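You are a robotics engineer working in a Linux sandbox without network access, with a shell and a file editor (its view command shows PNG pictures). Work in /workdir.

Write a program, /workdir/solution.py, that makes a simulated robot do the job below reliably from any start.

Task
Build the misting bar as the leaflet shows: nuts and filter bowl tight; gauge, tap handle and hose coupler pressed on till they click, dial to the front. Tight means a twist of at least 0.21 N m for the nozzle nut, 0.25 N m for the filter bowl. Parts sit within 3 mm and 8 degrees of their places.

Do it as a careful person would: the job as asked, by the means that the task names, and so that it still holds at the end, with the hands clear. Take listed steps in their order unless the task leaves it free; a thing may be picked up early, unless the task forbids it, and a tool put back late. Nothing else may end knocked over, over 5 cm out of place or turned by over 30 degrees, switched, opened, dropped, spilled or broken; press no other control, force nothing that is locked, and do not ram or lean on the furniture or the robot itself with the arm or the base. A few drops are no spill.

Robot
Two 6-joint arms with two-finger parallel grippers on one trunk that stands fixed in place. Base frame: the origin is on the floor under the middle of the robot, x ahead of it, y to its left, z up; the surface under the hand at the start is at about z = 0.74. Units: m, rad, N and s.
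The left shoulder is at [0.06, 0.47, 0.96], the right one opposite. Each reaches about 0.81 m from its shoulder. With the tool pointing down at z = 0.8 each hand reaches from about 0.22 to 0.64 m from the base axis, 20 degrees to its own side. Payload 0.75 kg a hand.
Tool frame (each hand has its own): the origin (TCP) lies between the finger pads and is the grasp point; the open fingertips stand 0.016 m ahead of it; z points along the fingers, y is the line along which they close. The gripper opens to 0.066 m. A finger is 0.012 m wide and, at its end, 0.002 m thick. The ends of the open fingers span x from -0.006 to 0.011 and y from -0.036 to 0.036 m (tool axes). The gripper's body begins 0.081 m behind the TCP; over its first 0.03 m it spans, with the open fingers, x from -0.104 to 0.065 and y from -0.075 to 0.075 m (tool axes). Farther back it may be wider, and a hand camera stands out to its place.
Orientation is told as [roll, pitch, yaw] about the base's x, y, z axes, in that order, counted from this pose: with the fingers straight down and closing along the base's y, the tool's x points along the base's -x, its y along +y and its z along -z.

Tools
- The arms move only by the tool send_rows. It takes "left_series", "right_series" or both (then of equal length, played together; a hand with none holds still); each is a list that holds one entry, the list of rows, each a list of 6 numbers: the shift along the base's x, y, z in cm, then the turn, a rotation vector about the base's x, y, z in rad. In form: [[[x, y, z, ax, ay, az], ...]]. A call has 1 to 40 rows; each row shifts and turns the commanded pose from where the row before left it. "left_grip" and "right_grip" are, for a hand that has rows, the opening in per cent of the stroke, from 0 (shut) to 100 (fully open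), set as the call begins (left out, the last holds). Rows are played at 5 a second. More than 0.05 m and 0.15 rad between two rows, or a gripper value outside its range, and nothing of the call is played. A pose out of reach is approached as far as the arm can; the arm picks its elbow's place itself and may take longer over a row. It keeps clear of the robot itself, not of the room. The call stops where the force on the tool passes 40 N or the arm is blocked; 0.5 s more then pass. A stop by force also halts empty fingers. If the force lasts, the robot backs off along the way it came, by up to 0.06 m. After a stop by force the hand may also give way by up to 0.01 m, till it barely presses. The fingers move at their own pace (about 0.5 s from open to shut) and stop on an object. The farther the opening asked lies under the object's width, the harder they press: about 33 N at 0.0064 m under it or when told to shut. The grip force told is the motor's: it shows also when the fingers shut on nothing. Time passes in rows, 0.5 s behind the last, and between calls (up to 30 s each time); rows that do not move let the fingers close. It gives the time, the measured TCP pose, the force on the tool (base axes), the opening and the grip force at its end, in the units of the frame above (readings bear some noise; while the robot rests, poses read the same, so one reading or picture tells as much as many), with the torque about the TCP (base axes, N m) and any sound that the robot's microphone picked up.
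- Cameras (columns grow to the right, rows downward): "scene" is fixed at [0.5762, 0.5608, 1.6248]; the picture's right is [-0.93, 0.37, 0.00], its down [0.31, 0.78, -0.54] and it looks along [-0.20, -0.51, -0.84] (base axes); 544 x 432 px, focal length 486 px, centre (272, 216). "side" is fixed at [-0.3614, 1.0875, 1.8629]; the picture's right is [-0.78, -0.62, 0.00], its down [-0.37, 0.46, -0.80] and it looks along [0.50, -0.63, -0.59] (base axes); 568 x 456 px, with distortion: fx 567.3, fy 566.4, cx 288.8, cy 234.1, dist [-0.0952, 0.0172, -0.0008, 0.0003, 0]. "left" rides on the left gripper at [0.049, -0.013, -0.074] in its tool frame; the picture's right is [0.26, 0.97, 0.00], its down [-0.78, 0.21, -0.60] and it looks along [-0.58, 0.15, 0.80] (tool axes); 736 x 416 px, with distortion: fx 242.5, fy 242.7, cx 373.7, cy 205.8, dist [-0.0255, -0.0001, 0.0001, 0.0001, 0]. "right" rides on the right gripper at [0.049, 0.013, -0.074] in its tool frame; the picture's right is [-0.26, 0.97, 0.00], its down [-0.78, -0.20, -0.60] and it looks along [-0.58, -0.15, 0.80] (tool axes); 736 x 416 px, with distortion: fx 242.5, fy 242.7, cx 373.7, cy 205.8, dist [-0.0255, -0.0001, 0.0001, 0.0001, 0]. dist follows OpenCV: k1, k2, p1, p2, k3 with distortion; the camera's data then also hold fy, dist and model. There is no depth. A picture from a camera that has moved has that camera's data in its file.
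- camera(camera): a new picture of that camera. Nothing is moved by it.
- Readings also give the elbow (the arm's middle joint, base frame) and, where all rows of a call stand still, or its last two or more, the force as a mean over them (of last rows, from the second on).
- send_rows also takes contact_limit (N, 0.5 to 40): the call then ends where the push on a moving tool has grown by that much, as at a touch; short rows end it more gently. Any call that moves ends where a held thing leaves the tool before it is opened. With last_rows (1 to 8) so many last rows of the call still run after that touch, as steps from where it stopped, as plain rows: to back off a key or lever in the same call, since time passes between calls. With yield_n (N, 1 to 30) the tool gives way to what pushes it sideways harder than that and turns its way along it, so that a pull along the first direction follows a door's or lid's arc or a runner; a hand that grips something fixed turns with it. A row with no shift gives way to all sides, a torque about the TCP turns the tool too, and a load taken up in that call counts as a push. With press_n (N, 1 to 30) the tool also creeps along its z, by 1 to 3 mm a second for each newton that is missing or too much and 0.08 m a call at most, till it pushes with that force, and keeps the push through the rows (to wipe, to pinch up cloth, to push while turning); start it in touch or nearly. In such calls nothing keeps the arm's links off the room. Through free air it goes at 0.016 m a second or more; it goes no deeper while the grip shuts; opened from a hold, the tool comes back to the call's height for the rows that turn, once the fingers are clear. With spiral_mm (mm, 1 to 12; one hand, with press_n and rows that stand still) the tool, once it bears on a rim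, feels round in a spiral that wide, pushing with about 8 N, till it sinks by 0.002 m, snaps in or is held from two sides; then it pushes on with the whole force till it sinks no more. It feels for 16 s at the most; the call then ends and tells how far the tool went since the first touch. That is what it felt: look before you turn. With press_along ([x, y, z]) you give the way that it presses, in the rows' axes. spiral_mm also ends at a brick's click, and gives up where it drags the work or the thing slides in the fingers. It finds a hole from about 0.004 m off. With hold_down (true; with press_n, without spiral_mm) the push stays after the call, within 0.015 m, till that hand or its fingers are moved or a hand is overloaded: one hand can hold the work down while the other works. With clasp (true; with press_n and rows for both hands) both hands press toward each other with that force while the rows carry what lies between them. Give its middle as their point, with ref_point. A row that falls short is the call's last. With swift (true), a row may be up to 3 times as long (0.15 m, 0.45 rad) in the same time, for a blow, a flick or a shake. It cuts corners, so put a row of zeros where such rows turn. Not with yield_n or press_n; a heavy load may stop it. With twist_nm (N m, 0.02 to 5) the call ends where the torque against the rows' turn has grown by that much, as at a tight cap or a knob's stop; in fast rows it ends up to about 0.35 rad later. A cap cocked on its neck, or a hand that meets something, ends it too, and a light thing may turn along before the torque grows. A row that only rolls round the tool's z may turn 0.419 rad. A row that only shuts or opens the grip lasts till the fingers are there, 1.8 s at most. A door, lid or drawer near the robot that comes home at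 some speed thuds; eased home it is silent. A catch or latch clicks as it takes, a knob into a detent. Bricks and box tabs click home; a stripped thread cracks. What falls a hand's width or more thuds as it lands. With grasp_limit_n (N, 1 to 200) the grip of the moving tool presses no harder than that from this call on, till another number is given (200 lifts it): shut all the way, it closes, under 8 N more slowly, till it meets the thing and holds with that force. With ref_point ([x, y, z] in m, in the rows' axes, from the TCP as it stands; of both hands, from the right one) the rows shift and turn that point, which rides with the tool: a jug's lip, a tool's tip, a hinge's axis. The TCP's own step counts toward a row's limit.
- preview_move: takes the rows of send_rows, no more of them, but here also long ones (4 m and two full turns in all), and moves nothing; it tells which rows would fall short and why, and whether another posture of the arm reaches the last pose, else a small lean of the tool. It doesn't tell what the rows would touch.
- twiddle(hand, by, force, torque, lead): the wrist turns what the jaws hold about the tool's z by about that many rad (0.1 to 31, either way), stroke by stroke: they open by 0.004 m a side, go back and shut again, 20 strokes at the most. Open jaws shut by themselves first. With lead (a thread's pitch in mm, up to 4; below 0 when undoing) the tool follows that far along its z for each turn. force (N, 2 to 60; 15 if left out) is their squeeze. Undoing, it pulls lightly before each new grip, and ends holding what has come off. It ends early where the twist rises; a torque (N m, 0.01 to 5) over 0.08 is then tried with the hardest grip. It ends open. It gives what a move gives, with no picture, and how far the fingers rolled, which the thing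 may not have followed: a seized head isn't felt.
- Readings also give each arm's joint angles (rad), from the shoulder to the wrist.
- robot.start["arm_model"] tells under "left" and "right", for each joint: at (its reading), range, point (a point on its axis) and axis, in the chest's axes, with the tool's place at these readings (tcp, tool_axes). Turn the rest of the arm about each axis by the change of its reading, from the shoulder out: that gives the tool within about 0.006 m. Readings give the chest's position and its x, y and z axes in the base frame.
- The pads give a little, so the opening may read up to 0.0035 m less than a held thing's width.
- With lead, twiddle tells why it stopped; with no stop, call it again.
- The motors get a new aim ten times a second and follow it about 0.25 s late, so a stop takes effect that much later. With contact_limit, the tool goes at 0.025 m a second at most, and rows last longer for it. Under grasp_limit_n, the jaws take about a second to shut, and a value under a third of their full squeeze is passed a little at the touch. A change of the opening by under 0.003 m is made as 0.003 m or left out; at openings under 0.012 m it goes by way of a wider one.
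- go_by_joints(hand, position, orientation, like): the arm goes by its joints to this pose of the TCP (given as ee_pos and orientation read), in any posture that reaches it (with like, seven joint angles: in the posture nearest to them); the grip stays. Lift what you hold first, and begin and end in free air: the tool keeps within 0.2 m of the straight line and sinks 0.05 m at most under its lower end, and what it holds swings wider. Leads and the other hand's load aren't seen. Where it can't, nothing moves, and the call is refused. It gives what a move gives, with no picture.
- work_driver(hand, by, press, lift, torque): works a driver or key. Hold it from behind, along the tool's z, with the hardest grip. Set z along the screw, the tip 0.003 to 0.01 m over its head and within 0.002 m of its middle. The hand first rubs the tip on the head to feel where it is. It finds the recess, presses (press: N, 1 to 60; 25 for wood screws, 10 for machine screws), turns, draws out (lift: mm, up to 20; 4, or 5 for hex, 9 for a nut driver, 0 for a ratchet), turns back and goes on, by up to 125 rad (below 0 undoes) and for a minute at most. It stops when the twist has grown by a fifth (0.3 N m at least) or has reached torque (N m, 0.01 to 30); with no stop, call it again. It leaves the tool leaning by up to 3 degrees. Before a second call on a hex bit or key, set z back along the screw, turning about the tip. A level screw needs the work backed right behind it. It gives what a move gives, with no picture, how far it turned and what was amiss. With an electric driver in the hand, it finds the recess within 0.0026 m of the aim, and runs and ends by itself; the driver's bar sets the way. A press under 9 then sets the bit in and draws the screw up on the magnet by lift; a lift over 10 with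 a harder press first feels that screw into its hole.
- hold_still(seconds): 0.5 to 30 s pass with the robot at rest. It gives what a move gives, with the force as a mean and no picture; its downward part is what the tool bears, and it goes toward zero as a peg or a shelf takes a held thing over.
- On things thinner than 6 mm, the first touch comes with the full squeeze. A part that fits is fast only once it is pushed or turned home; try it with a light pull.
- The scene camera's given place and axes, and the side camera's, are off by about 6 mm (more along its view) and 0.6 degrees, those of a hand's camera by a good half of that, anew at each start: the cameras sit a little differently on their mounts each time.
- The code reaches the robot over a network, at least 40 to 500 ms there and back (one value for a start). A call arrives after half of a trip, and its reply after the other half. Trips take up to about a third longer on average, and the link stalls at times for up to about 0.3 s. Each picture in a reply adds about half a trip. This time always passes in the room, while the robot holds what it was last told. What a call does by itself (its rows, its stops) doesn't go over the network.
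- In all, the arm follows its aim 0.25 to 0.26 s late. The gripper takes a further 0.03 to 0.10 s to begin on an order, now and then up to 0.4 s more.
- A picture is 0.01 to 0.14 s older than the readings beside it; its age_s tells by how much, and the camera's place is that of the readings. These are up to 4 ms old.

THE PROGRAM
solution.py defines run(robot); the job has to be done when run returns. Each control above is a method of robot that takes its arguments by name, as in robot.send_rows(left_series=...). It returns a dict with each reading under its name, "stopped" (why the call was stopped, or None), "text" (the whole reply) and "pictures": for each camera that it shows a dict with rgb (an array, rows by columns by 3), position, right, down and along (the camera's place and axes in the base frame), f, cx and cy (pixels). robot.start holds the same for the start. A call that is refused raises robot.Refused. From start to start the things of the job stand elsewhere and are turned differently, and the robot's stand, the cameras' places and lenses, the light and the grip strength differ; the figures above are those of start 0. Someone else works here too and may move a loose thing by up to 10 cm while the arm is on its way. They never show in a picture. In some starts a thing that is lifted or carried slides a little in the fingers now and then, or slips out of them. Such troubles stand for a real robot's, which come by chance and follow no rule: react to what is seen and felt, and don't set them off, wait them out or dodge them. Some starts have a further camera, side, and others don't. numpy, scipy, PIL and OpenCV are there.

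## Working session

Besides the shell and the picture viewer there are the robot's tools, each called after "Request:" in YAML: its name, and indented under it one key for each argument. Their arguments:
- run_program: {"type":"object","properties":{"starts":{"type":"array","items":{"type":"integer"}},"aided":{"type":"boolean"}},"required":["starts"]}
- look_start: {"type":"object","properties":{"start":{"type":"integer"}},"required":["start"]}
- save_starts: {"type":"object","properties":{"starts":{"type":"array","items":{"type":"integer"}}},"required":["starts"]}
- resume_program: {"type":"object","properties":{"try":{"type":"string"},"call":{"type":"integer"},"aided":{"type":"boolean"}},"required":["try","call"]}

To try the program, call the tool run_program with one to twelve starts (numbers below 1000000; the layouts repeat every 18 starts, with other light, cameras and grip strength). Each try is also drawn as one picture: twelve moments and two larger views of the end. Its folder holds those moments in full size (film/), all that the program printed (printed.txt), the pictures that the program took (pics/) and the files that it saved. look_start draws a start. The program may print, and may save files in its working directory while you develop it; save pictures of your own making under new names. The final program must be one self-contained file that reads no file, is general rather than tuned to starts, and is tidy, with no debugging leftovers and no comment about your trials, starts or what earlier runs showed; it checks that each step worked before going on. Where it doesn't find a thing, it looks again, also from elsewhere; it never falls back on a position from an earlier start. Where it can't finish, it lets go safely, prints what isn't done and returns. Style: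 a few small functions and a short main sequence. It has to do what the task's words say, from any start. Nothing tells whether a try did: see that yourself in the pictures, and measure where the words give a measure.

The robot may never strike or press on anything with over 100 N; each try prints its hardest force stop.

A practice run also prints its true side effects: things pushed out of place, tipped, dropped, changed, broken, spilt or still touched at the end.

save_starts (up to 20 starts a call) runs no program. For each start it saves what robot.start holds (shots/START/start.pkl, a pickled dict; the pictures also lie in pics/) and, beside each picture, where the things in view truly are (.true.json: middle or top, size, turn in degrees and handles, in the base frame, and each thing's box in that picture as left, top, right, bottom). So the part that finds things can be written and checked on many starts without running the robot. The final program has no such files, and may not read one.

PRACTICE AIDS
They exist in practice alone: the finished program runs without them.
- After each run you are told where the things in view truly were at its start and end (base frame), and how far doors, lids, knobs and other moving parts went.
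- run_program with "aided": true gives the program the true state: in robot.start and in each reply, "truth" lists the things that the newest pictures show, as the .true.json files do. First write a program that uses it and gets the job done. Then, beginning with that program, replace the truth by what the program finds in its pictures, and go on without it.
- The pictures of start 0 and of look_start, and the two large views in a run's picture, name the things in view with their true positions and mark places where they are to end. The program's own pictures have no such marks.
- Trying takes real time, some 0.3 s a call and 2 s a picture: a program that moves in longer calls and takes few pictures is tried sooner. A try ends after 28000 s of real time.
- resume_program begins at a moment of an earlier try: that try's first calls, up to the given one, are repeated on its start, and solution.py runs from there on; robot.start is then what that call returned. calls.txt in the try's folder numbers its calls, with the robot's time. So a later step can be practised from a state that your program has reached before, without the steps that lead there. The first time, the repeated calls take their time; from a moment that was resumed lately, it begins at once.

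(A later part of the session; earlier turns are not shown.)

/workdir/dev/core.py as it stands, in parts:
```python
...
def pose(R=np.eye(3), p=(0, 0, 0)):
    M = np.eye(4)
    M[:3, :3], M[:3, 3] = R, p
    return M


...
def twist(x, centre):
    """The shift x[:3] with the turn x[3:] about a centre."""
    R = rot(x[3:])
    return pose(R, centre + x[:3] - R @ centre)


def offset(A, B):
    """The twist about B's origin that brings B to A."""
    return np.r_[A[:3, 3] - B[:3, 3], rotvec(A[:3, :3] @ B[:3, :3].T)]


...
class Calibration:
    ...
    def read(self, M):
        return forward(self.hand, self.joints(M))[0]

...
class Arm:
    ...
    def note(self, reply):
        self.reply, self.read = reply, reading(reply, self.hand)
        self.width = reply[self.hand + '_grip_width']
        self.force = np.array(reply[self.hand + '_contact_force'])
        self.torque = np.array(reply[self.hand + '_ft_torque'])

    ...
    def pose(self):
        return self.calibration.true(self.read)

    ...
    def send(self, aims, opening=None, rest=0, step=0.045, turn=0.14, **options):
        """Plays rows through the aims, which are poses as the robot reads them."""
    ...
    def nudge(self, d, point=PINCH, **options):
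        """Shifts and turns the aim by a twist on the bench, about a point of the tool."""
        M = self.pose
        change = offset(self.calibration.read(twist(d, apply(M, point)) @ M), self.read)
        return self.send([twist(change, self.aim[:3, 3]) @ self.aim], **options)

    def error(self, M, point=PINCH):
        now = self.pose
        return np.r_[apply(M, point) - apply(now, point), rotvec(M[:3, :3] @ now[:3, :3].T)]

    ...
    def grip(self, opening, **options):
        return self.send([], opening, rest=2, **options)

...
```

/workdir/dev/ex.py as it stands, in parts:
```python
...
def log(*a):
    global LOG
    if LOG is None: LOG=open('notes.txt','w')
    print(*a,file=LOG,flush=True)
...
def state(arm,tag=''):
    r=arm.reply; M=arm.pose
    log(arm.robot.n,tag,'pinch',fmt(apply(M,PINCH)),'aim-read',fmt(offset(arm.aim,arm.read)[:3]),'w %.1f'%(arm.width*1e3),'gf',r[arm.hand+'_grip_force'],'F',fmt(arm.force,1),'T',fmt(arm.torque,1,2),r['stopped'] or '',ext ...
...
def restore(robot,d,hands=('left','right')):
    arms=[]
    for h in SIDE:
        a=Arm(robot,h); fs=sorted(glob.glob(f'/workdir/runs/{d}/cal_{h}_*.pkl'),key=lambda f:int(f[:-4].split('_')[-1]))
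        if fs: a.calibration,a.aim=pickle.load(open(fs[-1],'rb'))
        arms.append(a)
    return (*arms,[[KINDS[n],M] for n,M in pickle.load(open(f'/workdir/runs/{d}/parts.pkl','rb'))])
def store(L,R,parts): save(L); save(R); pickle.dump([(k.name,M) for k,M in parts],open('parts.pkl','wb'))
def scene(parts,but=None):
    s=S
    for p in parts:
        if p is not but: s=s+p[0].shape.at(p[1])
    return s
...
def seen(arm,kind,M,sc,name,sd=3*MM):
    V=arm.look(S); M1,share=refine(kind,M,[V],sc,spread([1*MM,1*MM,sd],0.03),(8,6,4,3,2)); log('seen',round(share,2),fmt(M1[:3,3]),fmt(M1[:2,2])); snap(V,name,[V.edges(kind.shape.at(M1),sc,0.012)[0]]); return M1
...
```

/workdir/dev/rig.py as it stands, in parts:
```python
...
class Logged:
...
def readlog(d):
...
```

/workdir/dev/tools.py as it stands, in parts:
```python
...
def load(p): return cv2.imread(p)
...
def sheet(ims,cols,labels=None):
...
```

```bash
cd /workdir; cat src/f_move.py src/g_plan.py dev/ex.py dev/dv.py dev/rig.py dev/tools.py dev/show.py dev/build.py
```

```text
REACH = 0.596
PINCH = np.array([3.2, 0, 12]) * MM


def reading(reply, hand):
    roll, pitch, yaw = reply[hand + '_orientation']
    return pose(rz(yaw) @ ry(pitch) @ rx(roll) @ DOWN, reply[hand + '_ee_pos'])


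class Arm:
    """One arm with its gripper and camera. Poses given to it are true poses on the bench."""

    def __init__(self, robot, hand):
        self.robot, self.hand, self.calibration = robot, hand, Calibration(hand)
        self.note(robot.start)
        self.aim = self.read

    def note(self, reply):
        self.reply, self.read = reply, reading(reply, self.hand)
        self.width = reply[self.hand + '_grip_width']
        self.force = np.array(reply[self.hand + '_contact_force'])
        self.torque = np.array(reply[self.hand + '_ft_torque'])

    @property
    def pose(self):
        return self.calibration.true(self.read)

    def wrist(self, M):
        """The wrist's place from the shoulder, in the bench's axes."""
        return M[:3, 3] - HAND * M[:3, 2] - apply(self.calibration.frames()[0], shoulder(self.hand))

    def strain(self, M):
        """How awkward a tool pose is for the arm; infinite where it cannot take it."""
        q, reach = self.calibration.joints(M), norm(self.wrist(M))
        room = np.minimum(q - JOINT_LOW, JOINT_HIGH - q).min()
        if reach > REACH or room < 0:
            return np.inf
        return (max(reach - 0.56, 0) / 0.03) ** 2 + (max(0.3 - room, 0) / 0.2) ** 2 + 0.3 * q[3] ** 2 + 0.05 * q[5] ** 2

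    def within_reach(self, M):
        """The pose, drawn level toward the shoulder as far as needed."""
        w = self.wrist(M)
        most = np.sqrt(max(REACH ** 2 - w[2] ** 2, 0.01))
        return shifted(M, np.r_[w[:2] * min(most / norm(w[:2]) - 1, 0), 0])

    def send(self, aims, opening=None, rest=0, step=0.045, turn=0.14, **options):
        """Plays rows through the aims, which are poses as the robot reads them."""
        rows = []
        for aim in aims:
            d = offset(aim, self.aim)
            for left in range(int(max(norm(d[:3]) / step, norm(d[3:]) / turn)) + 1, 0, -1):
                d = offset(aim, self.aim) / left
                d = np.r_[d[:3].round(4), d[3:].round(4)]
                self.aim = twist(d, self.aim[:3, 3]) @ self.aim
                rows.append([float(v) for v in np.r_[(d[:3] * 100).round(2), d[3:]]])
        rows += [[0.] * 6] * rest
        if opening is not None:
            options[self.hand + '_grip'] = float(np.clip(opening / STROKE * 100, 0, 100))
        for first in range(0, len(rows), 40):
            self.note(self.robot.send_rows(**{self.hand + '_series': [rows[first:first + 40]]}, **options))
            if self.reply['stopped'] or 'press_n' in options:
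                self.aim = self.read
                break
        return self.reply

    def move(self, *poses, **options):
        return self.send([self.calibration.read(M) for M in poses], **options)

    def travel(self, M, height=0.14, **options):
        """Goes up, across and down to a pose."""
        ends = [self.within_reach(shifted(P, UP * max(height - P[2, 3], 0))) for P in (self.pose, M)]
        q0, q1 = (self.calibration.joints(P) for P in ends)
        n = int(max(norm(ends[1][:3, 3] - ends[0][:3, 3]) / 0.04, np.abs(q1 - q0).max() / 0.1)) + 2
        across = [self.within_reach(pose(self.calibration.true(forward(self.hand, q0 + t * (q1 - q0))[0])[:3, :3],
                                         (1 - t) * ends[0][:3, 3] + t * ends[1][:3, 3])) for t in np.linspace(0, 1, n)]
        return self.move(*across, M, **options)

    def nudge(self, d, point=PINCH, **options):
        """Shifts and turns the aim by a twist on the bench, about a point of the tool."""
        M = self.pose
        change = offset(self.calibration.read(twist(d, apply(M, point)) @ M), self.read)
        return self.send([twist(change, self.aim[:3, 3]) @ self.aim], **options)

    def error(self, M, point=PINCH):
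        now = self.pose
        return np.r_[apply(M, point) - apply(now, point), rotvec(M[:3, :3] @ now[:3, :3].T)]

    def settle(self, M, within=1.2 * MM, point=PINCH, tries=8):
        """Corrects the aim till a point of the tool lies where it would at the pose M."""
        for _ in range(tries):
            d = self.error(M, point)
            if (np.abs(d[:3]) < within).all() and norm(d[3:]) < 0.02:
                return True
            self.nudge(d, point)
        return False

    def grip(self, opening, **options):
        return self.send([], opening, rest=2, **options)

    def picture(self):
        return self.robot.camera(camera=self.hand)['pictures'][self.hand]

    def look(self, scene, others=None, picture=None):
        """A view from the hand's camera, placed on the bench."""
        view = View(picture or self.picture(), np.eye(4))
        view.hide_fingers(self.calibration.mount, self.width)
        view.placed = self.calibration.place(view, self.read, scene, others)
        return view

    def viewpoint(self, point, distance, heading, tilt):
        """The tool pose that has a point in clear view, from a heading and with a forward tilt."""
        R = rz(heading) @ ry(-tilt) @ DOWN
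        sight = unit(np.array([-0.24, 0.08 * SIDE[self.hand], 0.96]))
        return pose(R, point - R @ (sight * distance + self.calibration.mount[:3, 3]))


# ---------------------------------------------------------------- choosing grasps

def grasp(height, lean, yaw=0.):
    """The tool's pose on a part: pinching its axis at a height (mm), leaning about the closing line."""
    R = rz(yaw) @ ry(-lean) @ DOWN
    return pose(R, UP * height * MM - R @ PINCH)


def clearance(M, opening, obstacles):
    """How far the hand keeps from the obstacles; its bulk counts as nearer than the fingertips."""
    tips = np.concatenate(both_fingers(FINGER_TIP, opening))
    bulk = np.concatenate(both_fingers(FINGER_ROOT, opening) + [PALM])
    return min(obstacles.distance(apply(M, tips), 8 * MM), obstacles.distance(apply(M, bulk), 14 * MM) - 6 * MM)


def hand_cost(arm, M, opening, obstacles, way):
    """The cost of the hand's coming to a pose from a point that lies `way` off it."""
    cost = arm.strain(M) + 0.5 * arm.strain(shifted(M, way)) + 1.5 * angle(M[:3, 2], -UP) ** 2
    if cost == np.inf or M[2, 2] > -0.4:
        return np.inf
    room = min(clearance(shifted(M, t * way), opening, obstacles) for t in (0, 0.5))
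    return cost + ((8 * MM - room) / (3 * MM)) ** 2 if room > 0.5 * MM else np.inf
from dv import *
S=bench((ORANGE,BLUE,ORANGE,BLUE))
def fmt(a,k=1e3,n=1): return '['+' '.join(f'{v*k:.{n}f}' for v in np.ravel(a))+']'
LOG=None
def log(*a):
    global LOG
    if LOG is None: LOG=open('notes.txt','w')
    print(*a,file=LOG,flush=True)
def survey(arm,S=S):
    s=SIDE[arm.hand]; shots=[]
    for (x,y),heading,tilt in(((-.05,.12),-.5,-.15),((-.12,.33),.6,-.1),((.03,.35),-.6,.1),((-.06,.42),-1.3,0),((-.06,.3),1.4,0)):
        M=arm.within_reach(arm.viewpoint(np.array([x,y*s,0]),0.27,heading*s,tilt)); arm.travel(M,opening=STROKE,rest=1)
        shots.append((arm.picture(),arm.read,arm.width))
        if len(shots)==1: arm.look(S,picture=shots[0][0])
    cal=arm.calibration=Calibration(arm.hand); cal.mount=find_mount([(p,w) for p,_,w in shots],arm.hand); Vs=[]
    for p,read,w in shots:
        V=View(p,np.eye(4)); V.hide_fingers(cal.mount,w); V.placed=cal.place(V,read,S); Vs.append(V)
    log('survey',arm.hand,[round(V.share,2) for V in Vs],np.degrees(cal.x[:6]).round(1))
    return Vs
def state(arm,tag=''):
    r=arm.reply; M=arm.pose
    log(arm.robot.n,tag,'pinch',fmt(apply(M,PINCH)),'aim-read',fmt(offset(arm.aim,arm.read)[:3]),'w %.1f'%(arm.width*1e3),'gf',r[arm.hand+'_grip_force'],'F',fmt(arm.force,1),'T',fmt(arm.torque,1,2),r['stopped'] or '',extra(r))
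def extra(r):
    keep=[l for l in r['text'].split('\n') if not l.startswith(('clock','left_','right_','chest','left joints','right joints'))]
    return ' | '.join(keep)[:400]
def save(arm,name='cal'): pickle.dump((arm.calibration,arm.aim),open(f'{name}_{arm.hand}_{arm.robot.n}.pkl','wb'))
def snap(V,name,pts=(),s=2,roi=None): cv2.imwrite(f'v{name}.png',draw(V,pts,s,roi))
def spins(n=24): return [pose(rz(a)) for a in np.arange(n)*2*np.pi/n]
def in_hand(arm,kind,G,V,scene):
    M0=V.C@inv(arm.calibration.mount)@inv(G)
    M,share=refine(kind,M0,[V],scene,spread(2*MM,0.12),(8,6,4,3,2))
    return inv(M)@V.C@inv(arm.calibration.mount),M,share
KINDS={k.name:k for k in(STRAINER,*NOZZLES.values(),NUT,RING,SCREEN,BOWL,GAUGE,HANDLE,COUPLER)}
def restore(robot,d,hands=('left','right')):
    arms=[]
    for h in SIDE:
        a=Arm(robot,h); fs=sorted(glob.glob(f'/workdir/runs/{d}/cal_{h}_*.pkl'),key=lambda f:int(f[:-4].split('_')[-1]))
        if fs: a.calibration,a.aim=pickle.load(open(fs[-1],'rb'))
        arms.append(a)
    return (*arms,[[KINDS[n],M] for n,M in pickle.load(open(f'/workdir/runs/{d}/parts.pkl','rb'))])
def store(L,R,parts): save(L); save(R); pickle.dump([(k.name,M) for k,M in parts],open('parts.pkl','wb'))
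def scene(parts,but=None):
    s=S
    for p in parts:
        if p is not but: s=s+p[0].shape.at(p[1])
    return s
def lower(arm,P,point=PINCH,tol=1.0*MM,steps=(12,6,3,0),tag='down'):
    axis=UP
    for h in list(steps)+[0]*3:
        d=arm.error(shifted(P,UP*h*MM),point)
        if h==0 and d[2]>-tol and np.abs(d[:2]).max()<1.3*tol: break
        d[2]=min(d[2],0); d[:2]*=0.8; d[3:]*=0.7
        arm.nudge(d,point); state(arm,tag+' err'+fmt(arm.error(P,point)))
def held(arm,kind,G,sc,name):
    V=arm.look(S); Tl=V.C@inv(arm.calibration.mount); M0=Tl@inv(G); Rt=np.kron(np.eye(2),Tl[:3,:3])
    M,share=refine(kind,M0,[V],sc,Rt@spread([1.5*MM,.7*MM,1.5*MM],[.015,.05,.03])@Rt.T,(8,6,4,3,2))
    G1=inv(M)@Tl; log('in hand',round(V.share,2),round(share,2),fmt(offset(inv(G1),inv(G))),'at',fmt(M[:3,3]),'axis',fmt(M[:2,2])); snap(V,name,[V.edges(kind.shape.at(M),sc,0.012)[0]])
    return G1
def seen(arm,kind,M,sc,name,sd=3*MM):
    V=arm.look(S); M1,share=refine(kind,M,[V],sc,spread([1*MM,1*MM,sd],0.03),(8,6,4,3,2)); log('seen',round(share,2),fmt(M1[:3,3]),fmt(M1[:2,2])); snap(V,name,[V.edges(kind.shape.at(M1),sc,0.012)[0]]); return M1
def plan(arm,kind,M,goal,height,op,ob,leans=(0,15,30,45),op2=None):
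    opts=[]
    for lean in np.radians(leans):
        G=grasp(height,lean)
        a=min(((hand_cost(arm,M@s@G,op,ob,-0.04*(M@s@G)[:3,2]),n) for n,s in enumerate(spins())))
        b=min(((hand_cost(arm,shifted(goal@s@G,UP*0.002),op2 or op,ob,UP*0.03),n) for n,s in enumerate(spins())))
        opts.append((a[0]+b[0],lean,spins()[a[1]],spins()[b[1]]))
    cost,lean,s0,s1=min(opts,key=lambda o:o[0]); log('plan',kind.name,[round(float(o[0]),1) for o in opts])
    return M@s0,grasp(height,lean),goal@s1
def pick(arm,kind,M,G,op,sc,name,**kw):
    P=M@G; arm.travel(shifted(P,-0.04*P[:3,2]),opening=op,rest=1); V=arm.look(S)
    M2,share=refine(kind,M,[V],sc,spread([2*MM,2*MM,.7*MM],0.01)); log('refined',round(V.share,2),round(share,2),fmt(offset(M2,M)))
    P=M2@G; arm.nudge(arm.error(shifted(P,-0.015*P[:3,2]))); lower(arm,P,steps=(6,0)); arm.grip(0,**kw); state(arm,'shut')
    return inv(M2)@arm.pose
import os,sys,pickle,glob,time
exec(open('/workdir/dev/build.py').read())
from core import *
from rig import readlog,Logged
from tools import sheet,up
np.set_printoptions(precision=4,suppress=True,linewidth=190)
def reading(r,h):
    a=r[h+'_orientation']; return pose(rz(a[2])@ry(a[1])@rx(a[0])@DOWN,r[h+'_ee_pos'])
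def pic(p): return dict(p,rgb=cv2.imread(p['file'])[...,::-1])
def benchpose(r):
    m=[t for t in r['truth'] if t['name']=='misting manifold'][0]
    return pose(rz(np.radians(m['yaw']+90)),(m['centre'][0],m['centre'][1],0.748))
def draw(V,pts=(),s=2,roi=None,mask=False,flip=True):
    im=np.clip(V.rgb[...,::-1],0,255).astype(np.uint8).copy()
    if mask: im[V.free==0]=im[V.free==0]//2+np.array([60,0,60],np.uint8)
    im=cv2.resize(im,None,fx=s,fy=s,interpolation=cv2.INTER_CUBIC)
    for X,col in zip(pts,[(0,255,0),(0,0,255),(255,0,255),(0,255,255),(255,255,0)]*9):
        for p in V.pixels(X): cv2.circle(im,tuple(np.round(((p+.5)*s-.5)*8).astype(int).tolist()),7,col,-1,cv2.LINE_AA,3)
    if roi is not None:
        x,y,r=roi; im=cv2.getRectSubPix(im,(int(2*r*s),int(2*r*s)),(float(np.clip(x,0,735)*s),float(np.clip(y,0,415)*s)))
    return cv2.rotate(im,cv2.ROTATE_180) if flip else im
"""Development harness: logging wrapper and plain moves."""
import pickle, numpy as np, time
from kin import *
np.set_printoptions(precision=4,suppress=True,linewidth=170)
def strip(r):
    r=dict(r); r['pictures']={c:{k:v for k,v in p.items() if k!='rgb'} for c,p in r.get('pictures',{}).items()}; return r
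class Logged:
    def __init__(s,robot):
        s._r=robot; s.start=robot.start; s.Refused=robot.Refused; s._f=open('log.pkl','wb'); s.n=0
        s._put('start',{},robot.start)
    def _put(s,name,kw,r): pickle.dump((name,kw,strip(r)),s._f); s._f.flush()
    def __getattr__(s,name):
        f=getattr(s._r,name)
        def g(**kw):
            r=f(**kw); s.n+=1; s._put(name,kw,r); return r
        return g
def readlog(d):
    import glob
    out=[]; f=open(d+'/log.pkl','rb')
    while True:
        try: out.append(pickle.load(f))
        except Exception: break
    files={c:sorted(glob.glob(d+f'/pics/*_{c}.png'),key=lambda p:int(p.split('/')[-1].split('_')[0])) for c in('left','right','scene','side')}
    for n,kw,r in out:
        for c,p in r['pictures'].items(): p['file']=files[c].pop(0) if files[c] else None
    return out
class Plain:
    def __init__(s,robot):
        s.r=robot; s.cmd={h:pose(robot.start,h) for h in SIDE}; s.last=robot.start
    def rows(s,h,M,step=0.03,turn=0.12):
        d=M[:3,3]-s.cmd[h][:3,3]; w=lg(M[:3,:3]@s.cmd[h][:3,:3].T)
        n=max(1,int(np.ceil(max(np.linalg.norm(d)/step,np.linalg.norm(w)/turn))))
        return [list(d/n*100)+list(w/n)]*n
    def move(s,h,M,step=0.03,turn=0.12,rest=0,grip=None,**k):
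        rows=s.rows(h,M,step,turn)+[[0]*6]*rest
        if grip is not None: k[h+'_grip']=grip
        for i in range(0,len(rows),40):
            r=s.r.send_rows(**{h+'_series':[rows[i:i+40]]},**k)
        s.cmd[h]=M; s.last=r
        return r
    def pic(s,h): return s.r.camera(camera=h)['pictures'][h]
def tool(p,yaw=0,tilt=0,roll=0):
    return T(Rz(yaw)@Ry(-tilt)@Rx(roll)@R0,p)
import cv2, numpy as np, json, pickle, glob, os
def load(p): return cv2.imread(p)
def up(im,s,interp=cv2.INTER_CUBIC): return cv2.resize(im,None,fx=s,fy=s,interpolation=interp)
def sheet(ims,cols,labels=None):
    h=max(i.shape[0] for i in ims); w=max(i.shape[1] for i in ims)
    rows=(len(ims)+cols-1)//cols
    out=np.zeros((rows*h,cols*w,3),np.uint8)
    for k,i in enumerate(ims):
        y,x=(k//cols)*h,(k%cols)*w
        out[y:y+i.shape[0],x:x+i.shape[1]]=i
        if labels is not None:
            cv2.putText(out,str(labels[k]),(x+4,y+16),cv2.FONT_HERSHEY_SIMPLEX,0.5,(0,0,0),3)
            cv2.putText(out,str(labels[k]),(x+4,y+16),cv2.FONT_HERSHEY_SIMPLEX,0.5,(0,255,255),1)
    return out
import sys; sys.path.insert(0,'/workdir/dev')
from tools import *
def show(fs,cols=3,scale=1.0,out='/workdir/tmp/a.png'):
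    ims=[load(f) for f in fs]
    ims=[cv2.rotate(i,cv2.ROTATE_180) if ('left' in f or 'right' in f) else i for i,f in zip(ims,fs)]
    if scale!=1: ims=[cv2.resize(i,None,fx=scale,fy=scale,interpolation=cv2.INTER_AREA if scale<1 else cv2.INTER_CUBIC) for i in ims]
    cv2.imwrite(out,sheet(ims,cols,[os.path.basename(f)[:-4] for f in fs]))
import glob
src=''.join(open(f).read() for f in sorted(glob.glob('/workdir/src/[a-z]_*.py')))
open('/workdir/dev/core.py','w').write(src)
```

View /workdir/runs/008_start4/film.png

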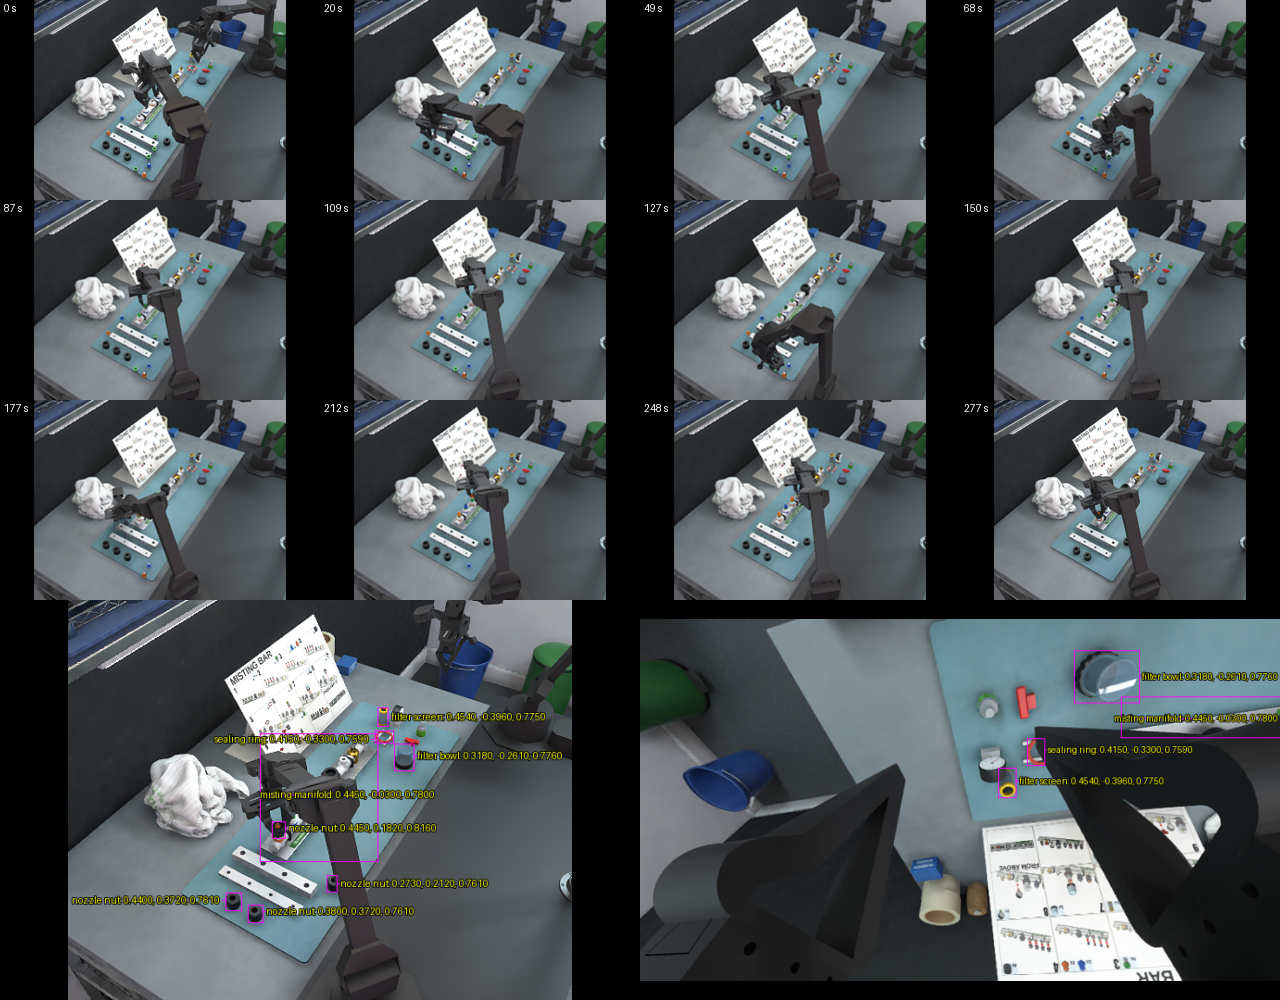

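```bash
cd /workdir; python -c "
import sys; sys.path.insert(0,'dev')
from tools import *
ims=[load(f'runs/008_start4/v{n}.png') for n in ('nb','nc','3c','3d')]
ims=[cv2.resize(i,None,fx=.5,fy=.5,interpolation=cv2.INTER_AREA) for i in ims]
cv2.imwrite('tmp/a.png',sheet(ims,2))"
```

```text
(no output)
```

View /workdir/tmp/a.png

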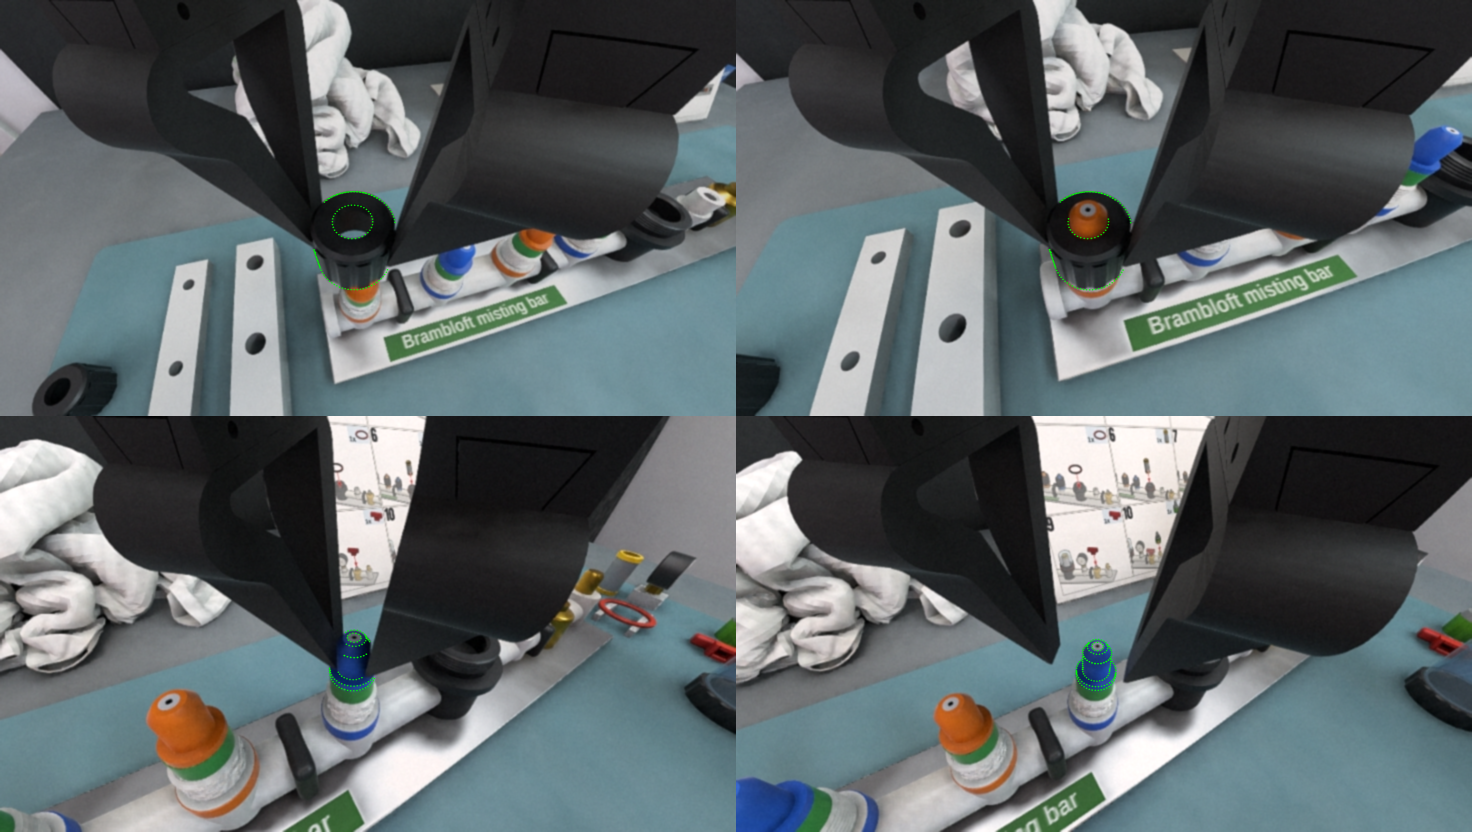

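```bash
cd /workdir; cat > solution.py <<'E'
import sys; sys.path.insert(0,'/workdir/dev')
from ex import *
def run(robot):
    robot=Logged(robot); L,R,parts=restore(robot,'008_start4')
    p=[p for p in parts if p[0] is NUT and abs(p[1][0,3])<0.01][0]; sc=scene(parts,p); M=p[1]
    state(L,'start'); log(L.reply['left_joint angles'])
    for i in range(6):
        r=robot.twiddle(hand='left',by=3.14,force=15,lead=2.0,torque=0.3); L.note(r); L.aim=L.read
        state(L,'tw'); log(r['text'][:900]); 
        M=seen(L,NUT,pose(p=[0,OUTLET_Y[0]*MM,M[2,3]-0.001]),sc,f't{i}')
E
```

```text
(no output)
```

Request:
resume_program:
  try: "008_start4"
  call: 216

```text
start 4: the program ran to its end; ended at 448 s after 12 calls; force stops 0; side effects: mist base is still touched; mist nut is still touched; picture: runs/009_start4/film.png
truly, at the start (base frame, m): misting manifold middle [0.445, -0.03, 0.78], turned -90.0 degrees; tip strainer middle [0.31, 0.409, 0.762], turned 147.0 degrees; misting nozzle middle [0.269, 0.406, 0.76], turned 122.0 degrees; tip strainer middle [0.296, 0.283, 0.762], turned -10.0 degrees; misting nozzle middle [0.276, 0.359, 0.76], turned 93.0 degrees; tip strainer middle [0.296, 0.33, 0.762], turned -10.0 degrees; misting nozzle middle [0.535, 0.313, 0.76], turned -36.0 degrees; tip strainer middle [0.329, 0.223, 0.762], turned 79.0 degrees; misting nozzle middle [0.536, 0.203, 0.76], turned -18.0 degrees; sealing ring middle [0.415, -0.33, 0.759], turned -90.0 degrees; filter screen middle [0.454, -0.396, 0.775], turned -80.0 degrees; nozzle nut middle [0.273, 0.212, 0.761], turned 58.0 degrees; nozzle nut middle [0.38, 0.372, 0.761], turned -90.0 degrees; nozzle nut middle [0.44, 0.372, 0.761], turned -90.0 degrees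; nozzle nut middle [0.5, 0.372, 0.761], turned -90.0 degrees; filter bowl middle [0.318, -0.261, 0.776], turned -177.0 degrees
truly, at the end (base frame, m): misting manifold middle [0.444, -0.03, 0.78], turned -90.0 degrees; tip strainer middle [0.444, 0.007, 0.803], turned -153.0 degrees; misting nozzle middle [0.444, 0.065, 0.823], turned -29.0 degrees; tip strainer middle [0.443, 0.182, 0.803], turned 6.0 degrees; misting nozzle middle [0.444, 0.007, 0.823], turned -27.0 degrees; tip strainer middle [0.443, 0.123, 0.803], turned -25.0 degrees; misting nozzle middle [0.443, 0.182, 0.823], turned -81.0 degrees; tip strainer middle [0.444, 0.065, 0.803], turned 122.0 degrees; misting nozzle middle [0.443, 0.123, 0.823], turned -4.0 degrees; sealing ring middle [0.415, -0.33, 0.759], turned -90.0 degrees; filter screen middle [0.454, -0.396, 0.775], turned -80.0 degrees; nozzle nut middle [0.273, 0.212, 0.761], turned 58.0 degrees; nozzle nut middle [0.38, 0.372, 0.761], turned -90.0 degrees; nozzle nut middle [0.44, 0.372, 0.761], turned -90.0 degrees; nozzle nut middle [0.443, 0.182, 0.812], turned 68.0 degrees; filter bowl middle [0.318, -0.261, 0.776], turned -177.0 degrees
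```

```bash
cd /workdir; cat runs/009_start4/notes.txt | cut -c1-700 | grep -v '^right_\|^chest\|^left_el'; tail -13 runs/009_start4/calls.txt; cat runs/009_start4/printed.txt
```

```text
0 start pinch [0.3 211.9 67.3] aim-read [2.6 -2.1 -3.6] w 28.8 gf 31.3 F [-4.2 1.4 11.4] T [0.32 0.12 0.01]  taken
[0.648, 0.62, 0.0, 1.449, -0.021, 1.084, 0.106]
1 tw pinch [0.4 211.8 65.7] aim-read [0.0 0.0 0.0] w 66.0 gf 0.1 F [-0.8 0.6 0.3] T [-0.01 0.02 -0.02]  fingers rolled: 3.142 | strokes: 3
clock: 306.7
left_ee_pos: [0.4484, 0.1806, 0.8249]
left_orientation: [0.019, 0.002, -0.534]
left_contact_force: [-0.8, 0.6, 0.3]
left_mean force: [-0.65, 0.48, 0.83]
left_ft_torque: [-0.01, 0.02, -0.02]
left_grip_width: 0.066
left_grip_force: 0.1
left_joint angles: [0.649, 0.62, 0.0, 1.457, -0.023, 1.072, 0.126]
fingers rolled: 3.142
strokes: 3
seen 0.72 [0.3 211.8 55.4] [-2.0 0.4]
3 tw pinch [-3.2 212.7 67.8] aim-read [0.0 0.0 0.0] w 66.0 gf 0.0 F [-2.2 1.8 -1.2] T [-0.07 -0.04 0.01]  fingers rolled: 3.142 | strokes: 3
clock: 337.6
left_ee_pos: [0.4451, 0.1815, 0.8269]
left_orientation: [0.016, 0.017, -0.523]
left_contact_force: [-2.2, 1.8, -1.2]
left_mean force: [-1.53, 1.2, -1.4]
left_ft_torque: [-0.07, -0.04, 0.01]
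left_grip_width: 0.066
left_grip_force: 0.0
left_joint angles: [0.649, 0.616, 0.0, 1.456, -0.016, 1.091, 0.133]
fingers rolled: 3.142
strokes: 3
seen 0.77 [-0.4 212.0 53.4] [6.1 2.1]
5 tw pinch [0.4 211.5 56.3] aim-read [0.0 0.0 0.0] w 66.0 gf 0.0 F [-1.8 2.0 0.9] T [-0.03 -0.02 0.01]  fingers rolled: 3.142 | strokes: 3
clock: 381.4
left_ee_pos: [0.4486, 0.1804, 0.8155]
left_orientation: [0.01, 0.014, -0.501]
left_contact_force: [-1.8, 2.0, 0.9]
left_mean force: [-0.42, 0.32, 0.72]
left_ft_torque: [-0.03, -0.02, 0.01]
left_grip_width: 0.066
left_grip_force: 0.0
left_joint angles: [0.644, 0.644, 0.0, 1.447, -0.009, 1.068, 0.147]
fingers rolled: 3.142
strokes: 3
seen 0.77 [-0.8 212.1 53.0] [3.8 -2.7]
7 tw pinch [-3.5 212.4 56.1] aim-read [0.0 0.0 0.0] w 44.4 gf 0.1 F [1.4 0.5 0.6] T [0.03 0.06 0.01]  fingers rolled: 3.142 | strokes: 3
clock: 400.1
left_ee_pos: [0.4448, 0.1813, 0.8153]
left_orientation: [0.014, 0.019, -0.497]
left_contact_force: [1.4, 0.5, 0.6]
left_mean force: [0.24, -0.3, 0.45]
left_ft_torque: [0.03, 0.06, 0.01]
left_grip_width: 0.0444
left_grip_force: 0.1
left_joint angles: [0.648, 0.637, 0.0, 1.463, -0.012, 1.066, 0.155]
fingers rolled: 3.142
strokes: 3
seen 0.76 [-0.3 212.0 51.8] [1.4 1.9]
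9 tw pinch [1.2 214.8 43.7] aim-read [0.0 0.0 0.0] w 27.5 gf 13.9 F [3.4 -1.5 -0.8] T [0.05 0.02 0.02] the grip shut on nothing fingers rolled: 2.793 | strokes: 2 | stopped: the grip shut on nothing
clock: 444.6
left_ee_pos: [0.4446, 0.1828, 0.803]
left_orientation: [-0.056, 0.012, -2.501]
left_contact_force: [3.4, -1.5, -0.8]
left_mean force: [2.66, -1.46, -0.88]
left_ft_torque: [0.05, 0.02, 0.02]
left_grip_width: 0.0275
left_grip_force: 13.9
left_joint angles: [0.653, 0.672, 0.0, 1.443, -0.031, 1.077, -1.834]
fingers rolled: 2.793
strokes: 2
stopped: the grip shut on nothing
seen 0.57 [-1.3 212.3 52.7] [0.4 3.3]
11 tw pinch [1.3 214.7 43.7] aim-read [0.0 0.0 0.0] w 27.5 gf 15.7 F [2.6 -0.3 3.3] T [0.17 0.06 0.02] the jaws are shut, and hold nothing fingers rolled: 0.0 | strokes: 0 | stopped: the jaws are shut, and hold nothing
clock: 447.2
left_ee_pos: [0.4445, 0.1828, 0.803]
left_orientation: [-0.047, 0.014, -2.504]
left_contact_force: [2.6, -0.3, 3.3]
left_mean force: [1.51, -0.59, 1.92]
left_ft_torque: [0.17, 0.06, 0.02]
left_grip_width: 0.0275
left_grip_force: 15.7
left_joint angles: [0.653, 0.667, 0.0, 1.454, -0.031, 1.063, -1.836]
fingers rolled: 0.0
strokes: 0
stopped: the jaws are shut, and hold nothing
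seen 0.51 [-1.5 212.3 52.6] [5.8 3.6]
216 277.3 s camera
217 306.7 s twiddle
218 306.9 s camera
219 337.6 s twiddle
220 337.8 s camera
221 381.4 s twiddle
222 381.6 s camera
223 400.1 s twiddle
224 400.3 s camera
225 444.6 s twiddle
226 444.8 s camera
227 447.2 s twiddle
228 447.4 s camera
```

```bash
cd /workdir; cat >> dev/ex.py <<'E'
def turn(arm,centre,a,dz=0,n=None,**kw):
    M=arm.pose; off=offset(arm.aim,arm.read); n=n or int(abs(a)/0.13)+1; aims=[]
    for t in np.arange(1,n+1)/n:
        A=arm.calibration.read(twist(np.array([0,0,dz*t,0,0,a*t]),centre)@M)
        aims.append(twist(off,A[:3,3])@A)
    return arm.send(aims,**kw)
def yaw_of(M): return np.arctan2(-M[0,1],M[1,1])
E
cat > solution.py <<'E'
import sys; sys.path.insert(0,'/workdir/dev')
from ex import *
def run(robot):
    robot=Logged(robot); L,R,parts=restore(robot,'008_start4')
    p=[p for p in parts if p[0] is NUT and abs(p[1][0,3])<0.01][0]; sc=scene(parts,p); M=p[1]
    state(L,'start'); c=np.array([0,OUTLET_Y[0]*MM,0]); tot=0
    L.nudge(np.r_[0,0,0.003,0,0,0]); state(L,'ease')
    for i in range(12):
        for k in range(4):
            y0=yaw_of(L.pose); turn(L,c,-0.5,-0.5/6.28*0.002); tot+=(y0-yaw_of(L.pose)+np.pi)%(2*np.pi)-np.pi
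            state(L,'turn %.2f lag %.3f'%(tot,offset(L.aim,L.read)[5]))
            if abs(L.torque[2])>0.15: break
        if abs(L.torque[2])>0.15: break
        L.grip(0.04); 
        if i%2==0: M=seen(L,NUT,pose(p=[0,OUTLET_Y[0]*MM,M[2,3]-0.001]),sc,f't{i}')
        turn(L,c,2.0); d=L.error(pose(L.pose[:3,:3],c+UP*(M[2,3]+0.013)-L.pose[:3,:3]@PINCH)); d[2]=min(d[2],0); L.nudge(d*0.7); L.grip(0); state(L,'regrip')
    for k in range(14):
        y0=yaw_of(L.pose); turn(L,c,-0.07); tot+=(y0-yaw_of(L.pose)+np.pi)%(2*np.pi)-np.pi
        state(L,'tight %.2f lag %.3f'%(tot,offset(L.aim,L.read)[5]))
    L.grip(0.04); M=seen(L,NUT,pose(p=[0,OUTLET_Y[0]*MM,M[2,3]-0.001]),sc,f'tz')
    store(L,R,parts)
E
```

```text
(no output)
```

Request:
resume_program:
  try: "008_start4"
  call: 216

```text
start 4: the program ran to its end; ended at 350 s after 53 calls; force stops 0; side effects: none; picture: runs/010_start4/film.png
truly, at the start (base frame, m): misting manifold middle [0.445, -0.03, 0.78], turned -90.0 degrees; tip strainer middle [0.31, 0.409, 0.762], turned 147.0 degrees; misting nozzle middle [0.269, 0.406, 0.76], turned 122.0 degrees; tip strainer middle [0.296, 0.283, 0.762], turned -10.0 degrees; misting nozzle middle [0.276, 0.359, 0.76], turned 93.0 degrees; tip strainer middle [0.296, 0.33, 0.762], turned -10.0 degrees; misting nozzle middle [0.535, 0.313, 0.76], turned -36.0 degrees; tip strainer middle [0.329, 0.223, 0.762], turned 79.0 degrees; misting nozzle middle [0.536, 0.203, 0.76], turned -18.0 degrees; sealing ring middle [0.415, -0.33, 0.759], turned -90.0 degrees; filter screen middle [0.454, -0.396, 0.775], turned -80.0 degrees; nozzle nut middle [0.273, 0.212, 0.761], turned 58.0 degrees; nozzle nut middle [0.38, 0.372, 0.761],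 turned -90.0 degrees; nozzle nut middle [0.44, 0.372, 0.761], turned -90.0 degrees; nozzle nut middle [0.5, 0.372, 0.761], turned -90.0 degrees; filter bowl middle [0.318, -0.261, 0.776], turned -177.0 degrees
truly, at the end (base frame, m): misting manifold middle [0.446, -0.029, 0.78], turned -90.0 degrees; tip strainer middle [0.446, 0.009, 0.803], turned -153.0 degrees; misting nozzle middle [0.446, 0.067, 0.823], turned -30.0 degrees; misting nozzle middle [0.446, 0.009, 0.823], turned -28.0 degrees; tip strainer middle [0.447, 0.125, 0.803], turned -26.0 degrees; misting nozzle middle [0.447, 0.183, 0.823], turned -82.0 degrees; tip strainer middle [0.446, 0.067, 0.803], turned 121.0 degrees; misting nozzle middle [0.447, 0.124, 0.823], turned -4.0 degrees; sealing ring middle [0.415, -0.33, 0.759], turned -90.0 degrees; filter screen middle [0.454, -0.396, 0.775], turned -80.0 degrees; nozzle nut middle [0.273, 0.212, 0.761], turned 58.0 degrees; nozzle nut middle [0.38, 0.372, 0.761], turned -90.0 degrees; nozzle nut middle [0.44, 0.372, 0.761], turned -90.0 degrees; nozzle nut middle [0.446, 0.183, 0.813], turned 3.0 degrees; filter bowl middle [0.318, -0.261, 0.776], turned -177.0 degrees; pressure gauge middle [0.415, -0.415, 0.783], turned -90.0 degrees
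```

```bash
cd /workdir; cat runs/010_start4/notes.txt | cut -c1-260; cat runs/010_start4/printed.txt
```

```text
0 start pinch [0.6 211.7 67.4] aim-read [2.3 -1.9 -3.7] w 28.8 gf 30.5 F [-4.1 2.7 9.7] T [0.28 0.09 0.00]  taken
1 ease pinch [0.6 211.7 67.4] aim-read [2.3 -1.9 -0.7] w 28.8 gf 31.5 F [-4.9 3.0 7.8] T [0.16 -0.19 0.04]  
2 turn 0.50 lag -0.008 pinch [0.2 211.6 67.2] aim-read [2.5 -2.1 -0.6] w 28.8 gf 31.1 F [-5.2 1.8 3.2] T [0.11 -0.34 0.04]  
3 turn 0.99 lag -0.011 pinch [0.3 211.7 67.1] aim-read [2.2 -2.3 -0.6] w 28.8 gf 30.5 F [-2.6 2.6 5.1] T [-0.10 -0.10 0.07]  
4 turn 1.49 lag -0.016 pinch [0.1 211.7 66.6] aim-read [2.1 -2.3 -0.2] w 28.8 gf 30.7 F [-4.0 3.4 2.8] T [-0.17 -0.40 0.07]  
5 turn 1.98 lag -0.023 pinch [0.5 211.8 66.4] aim-read [1.5 -2.3 -0.1] w 29.0 gf 31.0 F [-4.6 3.0 7.5] T [-0.30 -0.25 0.06]  
seen 0.75 [0.5 211.8 56.2] [2.1 7.4]
10 regrip pinch [-2.9 213.7 56.5] aim-read [6.0 -4.4 9.7] w 28.6 gf 30.6 F [-1.6 0.2 -0.3] T [-0.14 -0.05 -0.03]  
11 turn 2.48 lag -0.007 pinch [-3.8 215.2 56.5] aim-read [7.9 -4.7 9.6] w 28.6 gf 31.0 F [-3.4 1.2 -2.3] T [0.02 -0.12 0.02]  
12 turn 2.98 lag -0.006 pinch [-1.7 216.0 56.3] aim-read [7.8 -4.1 9.6] w 28.6 gf 30.9 F [-3.9 1.4 -0.5] T [0.00 0.00 0.05]  
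13 turn 3.47 lag -0.010 pinch [0.4 215.4 56.4] aim-read [7.8 -3.1 9.4] w 28.6 gf 30.9 F [-6.4 2.5 -2.3] T [-0.23 -0.36 0.08]  
14 turn 3.97 lag -0.015 pinch [2.7 214.5 56.5] aim-read [7.1 -2.7 9.1] w 28.6 gf 30.6 F [-1.1 0.0 -0.4] T [-0.25 -0.25 0.05]  
18 regrip pinch [-2.0 212.7 54.9] aim-read [6.3 -2.5 10.6] w 28.4 gf 31.1 F [0.9 -1.4 0.0] T [-0.05 0.08 0.01]  
19 turn 4.46 lag -0.005 pinch [-3.7 213.2 55.2] aim-read [8.6 -2.2 10.2] w 28.4 gf 31.3 F [-2.0 -0.3 -5.2] T [0.06 -0.44 0.06]  
20 turn 4.96 lag -0.001 pinch [-2.6 213.7 54.9] aim-read [8.6 -1.1 10.3] w 28.4 gf 30.8 F [-2.9 0.3 -4.2] T [-0.01 -0.21 0.09]  
21 turn 5.46 lag -0.004 pinch [-1.1 213.5 56.0] aim-read [8.2 0.1 9.1] w 28.4 gf 30.6 F [-4.9 0.8 -4.7] T [-0.37 -0.40 0.05]  
22 turn 5.96 lag -0.005 pinch [0.6 213.3 55.7] aim-read [7.4 0.7 9.3] w 28.4 gf 31.3 F [-0.8 -0.5 -4.1] T [-0.38 -0.04 0.06]  
seen 0.73 [-0.0 212.3 54.9] [3.0 -2.4]
27 regrip pinch [-3.4 213.4 55.7] aim-read [5.7 -3.8 9.1] w 28.8 gf 30.7 F [1.0 0.3 0.1] T [0.17 -0.04 -0.02]  
28 turn 6.45 lag -0.005 pinch [-3.9 214.4 55.7] aim-read [7.3 -3.5 9.0] w 29.0 gf 30.7 F [-3.2 0.9 -4.0] T [0.09 -0.51 0.07]  
29 turn 6.95 lag -0.003 pinch [-2.5 215.1 55.7] aim-read [7.6 -2.6 8.8] w 29.0 gf 31.1 F [-3.8 2.7 -3.7] T [-0.18 -0.49 0.09]  
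30 turn 7.45 lag -0.007 pinch [0.4 215.1 55.8] aim-read [6.5 -1.7 8.6] w 29.0 gf 31.3 F [-3.2 2.1 -4.4] T [-0.41 -0.51 0.05]  
31 turn 7.95 lag -0.008 pinch [0.8 214.7 55.6] aim-read [7.5 -1.9 8.6] w 29.0 gf 31.2 F [-4.1 2.1 -3.6] T [-0.70 -0.29 0.08]  
35 regrip pinch [-2.6 212.0 52.4] aim-read [5.5 -2.5 11.7] w 29.0 gf 31.1 F [2.3 -1.6 0.4] T [0.04 0.11 -0.02]  
36 turn 8.44 lag -0.007 pinch [-6.2 213.0 53.1] aim-read [9.5 -2.4 10.9] w 29.3 gf 30.8 F [-3.6 1.2 -5.5] T [0.03 -0.28 0.08]  
37 turn 8.94 lag -0.011 pinch [-3.3 213.8 53.6] aim-read [7.9 -0.3 10.2] w 29.3 gf 31.1 F [-2.9 -1.0 -4.7] T [-0.10 -0.51 0.16]  
38 tight 9.01 lag -0.010 pinch [-2.9 213.8 54.0] aim-read [7.6 -0.1 9.8] w 29.3 gf 30.7 F [-2.5 0.4 -5.6] T [-0.12 -0.48 0.14]  
39 tight 9.08 lag -0.010 pinch [-3.2 213.8 53.9] aim-read [8.1 0.1 9.9] w 29.0 gf 31.0 F [-3.2 -0.7 -5.9] T [-0.02 -0.48 0.11]  
40 tight 9.15 lag -0.008 pinch [-1.5 214.2 54.1] aim-read [6.6 0.0 9.7] w 29.0 gf 30.8 F [-4.0 0.1 -5.3] T [-0.13 -0.50 0.14]  
41 tight 9.22 lag -0.005 pinch [-2.6 213.9 54.7] aim-read [7.8 0.4 9.1] w 29.0 gf 31.1 F [-4.0 -0.4 -9.9] T [-0.21 -0.52 0.10]  
42 tight 9.29 lag -0.006 pinch [-2.1 214.0 54.2] aim-read [7.5 0.5 9.5] w 29.0 gf 31.4 F [-3.0 0.2 -10.4] T [-0.18 -0.53 0.04]  
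43 tight 9.37 lag -0.002 pinch [-1.1 214.1 54.9] aim-read [6.7 0.6 8.8] w 29.3 gf 31.0 F [-3.4 1.1 -10.9] T [-0.11 -0.47 0.03]  
44 tight 9.44 lag -0.000 pinch [-1.9 214.0 54.3] aim-read [7.7 0.7 9.4] w 29.3 gf 30.7 F [-1.9 -0.8 -10.5] T [-0.43 -0.50 0.03]  
45 tight 9.50 lag -0.003 pinch [-1.6 214.1 55.2] aim-read [7.6 0.8 8.5] w 29.3 gf 30.6 F [-3.2 0.3 -10.3] T [-0.48 -0.49 0.07]  
46 tight 9.56 lag -0.015 pinch [-0.8 214.1 55.1] aim-read [7.0 1.0 8.5] w 29.3 gf 30.8 F [-2.9 0.1 -11.2] T [-0.48 -0.52 0.14]  
47 tight 9.63 lag -0.016 pinch [-0.5 214.4 54.0] aim-read [6.7 0.6 9.6] w 29.3 gf 30.7 F [-3.7 0.8 -10.9] T [-0.44 -0.56 0.15]  
48 tight 9.70 lag -0.020 pinch [-0.1 214.4 54.4] aim-read [6.6 0.7 9.2] w 29.3 gf 31.5 F [-2.2 0.6 -10.5] T [-0.49 -0.54 0.20]  
49 tight 9.77 lag -0.019 pinch [1.4 214.4 54.7] aim-read [5.2 0.7 8.8] w 29.3 gf 31.4 F [-4.3 1.7 -9.9] T [-0.51 -0.53 0.15]  
50 tight 9.84 lag -0.021 pinch [2.1 214.4 54.6] aim-read [4.8 0.6 8.9] w 29.3 gf 31.1 F [-2.1 0.6 -9.5] T [-0.53 -0.53 0.13]  
51 tight 9.91 lag -0.019 pinch [2.4 214.4 54.7] aim-read [4.7 0.5 8.8] w 29.3 gf 31.4 F [2.0 -3.1 -9.5] T [-0.54 -0.40 0.14]  
seen 0.73 [1.2 212.9 53.6] [0.8 0.1]
```

```bash
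cd /workdir; cat > tmp/l.py <<'E'
import sys; sys.path.insert(0,'/workdir/dev')
from dv import *
d=sys.argv[1]; h=sys.argv[2]; a,b=int(sys.argv[3]),int(sys.argv[4])
Lg=readlog('/workdir/runs/'+d); acc=np.zeros(3)
for i,(n,kw,r) in enumerate(Lg):
    rows=np.array(kw[h+'_series'][0]) if h+'_series' in kw else np.zeros((0,6)); acc+=rows[:,:3].sum(0)*10
    if a<=i<=b: print(i,n[:4],len(rows),(rows.sum(0)*[10,10,10,1,1,1]).round(2),{k:v for k,v in kw.items() if 'series' not in k},'t',r['clock'],'pos',(np.array(r[h+'_ee_pos'])*1e3).round(1),'q',np.delete(r[h+'_joint angles'],2),'F',r[h+'_contact_force'],r['stopped'] or '')
E
python tmp/l.py 010_start4 left 4 19
```

```text
4 send 4 [-1.7   0.   -0.1   0.02  0.01 -0.5 ] {} t 282.9 pos [444.4 178.8 825.8] q [ 0.661  0.628  1.436 -0.037  1.11  -1.361] F [-4.0, 3.4, 2.8] 
5 send 4 [-1.5   0.8  -0.1   0.02  0.01 -0.5 ] {} t 284.4 pos [443.5 179.6 825.6] q [ 0.67   0.628  1.438 -0.058  1.114 -1.838] F [-4.6, 3.0, 7.5] 
6 send 2 [0. 0. 0. 0. 0. 0.] {'left_grip': 60.60606060606061} t 285.6 pos [444.1 178.9 825.4] q [ 0.67   0.628  1.438 -0.059  1.108 -1.852] F [-0.9, 0.6, -0.2] Traceback (most recent call last):
  File "/workdir/tmp/l.py", line 7, in <module>
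    if a<=i<=b: print(i,n[:4],len(rows),(rows.sum(0)*[10,10,10,1,1,1]).round(2),{k:v for k,v in kw.items() if 'series' not in k},'t',r['clock'],'pos',(np.array(r[h+'_ee_pos'])*1e3).round(1),'q',np.delete(r[h+'_joint angles'],2),'F',r[h+'_contact_force'],r['stopped'] or '')
                                                                                                                                     ~^^^^^^^^^
KeyError: 'clock'
```

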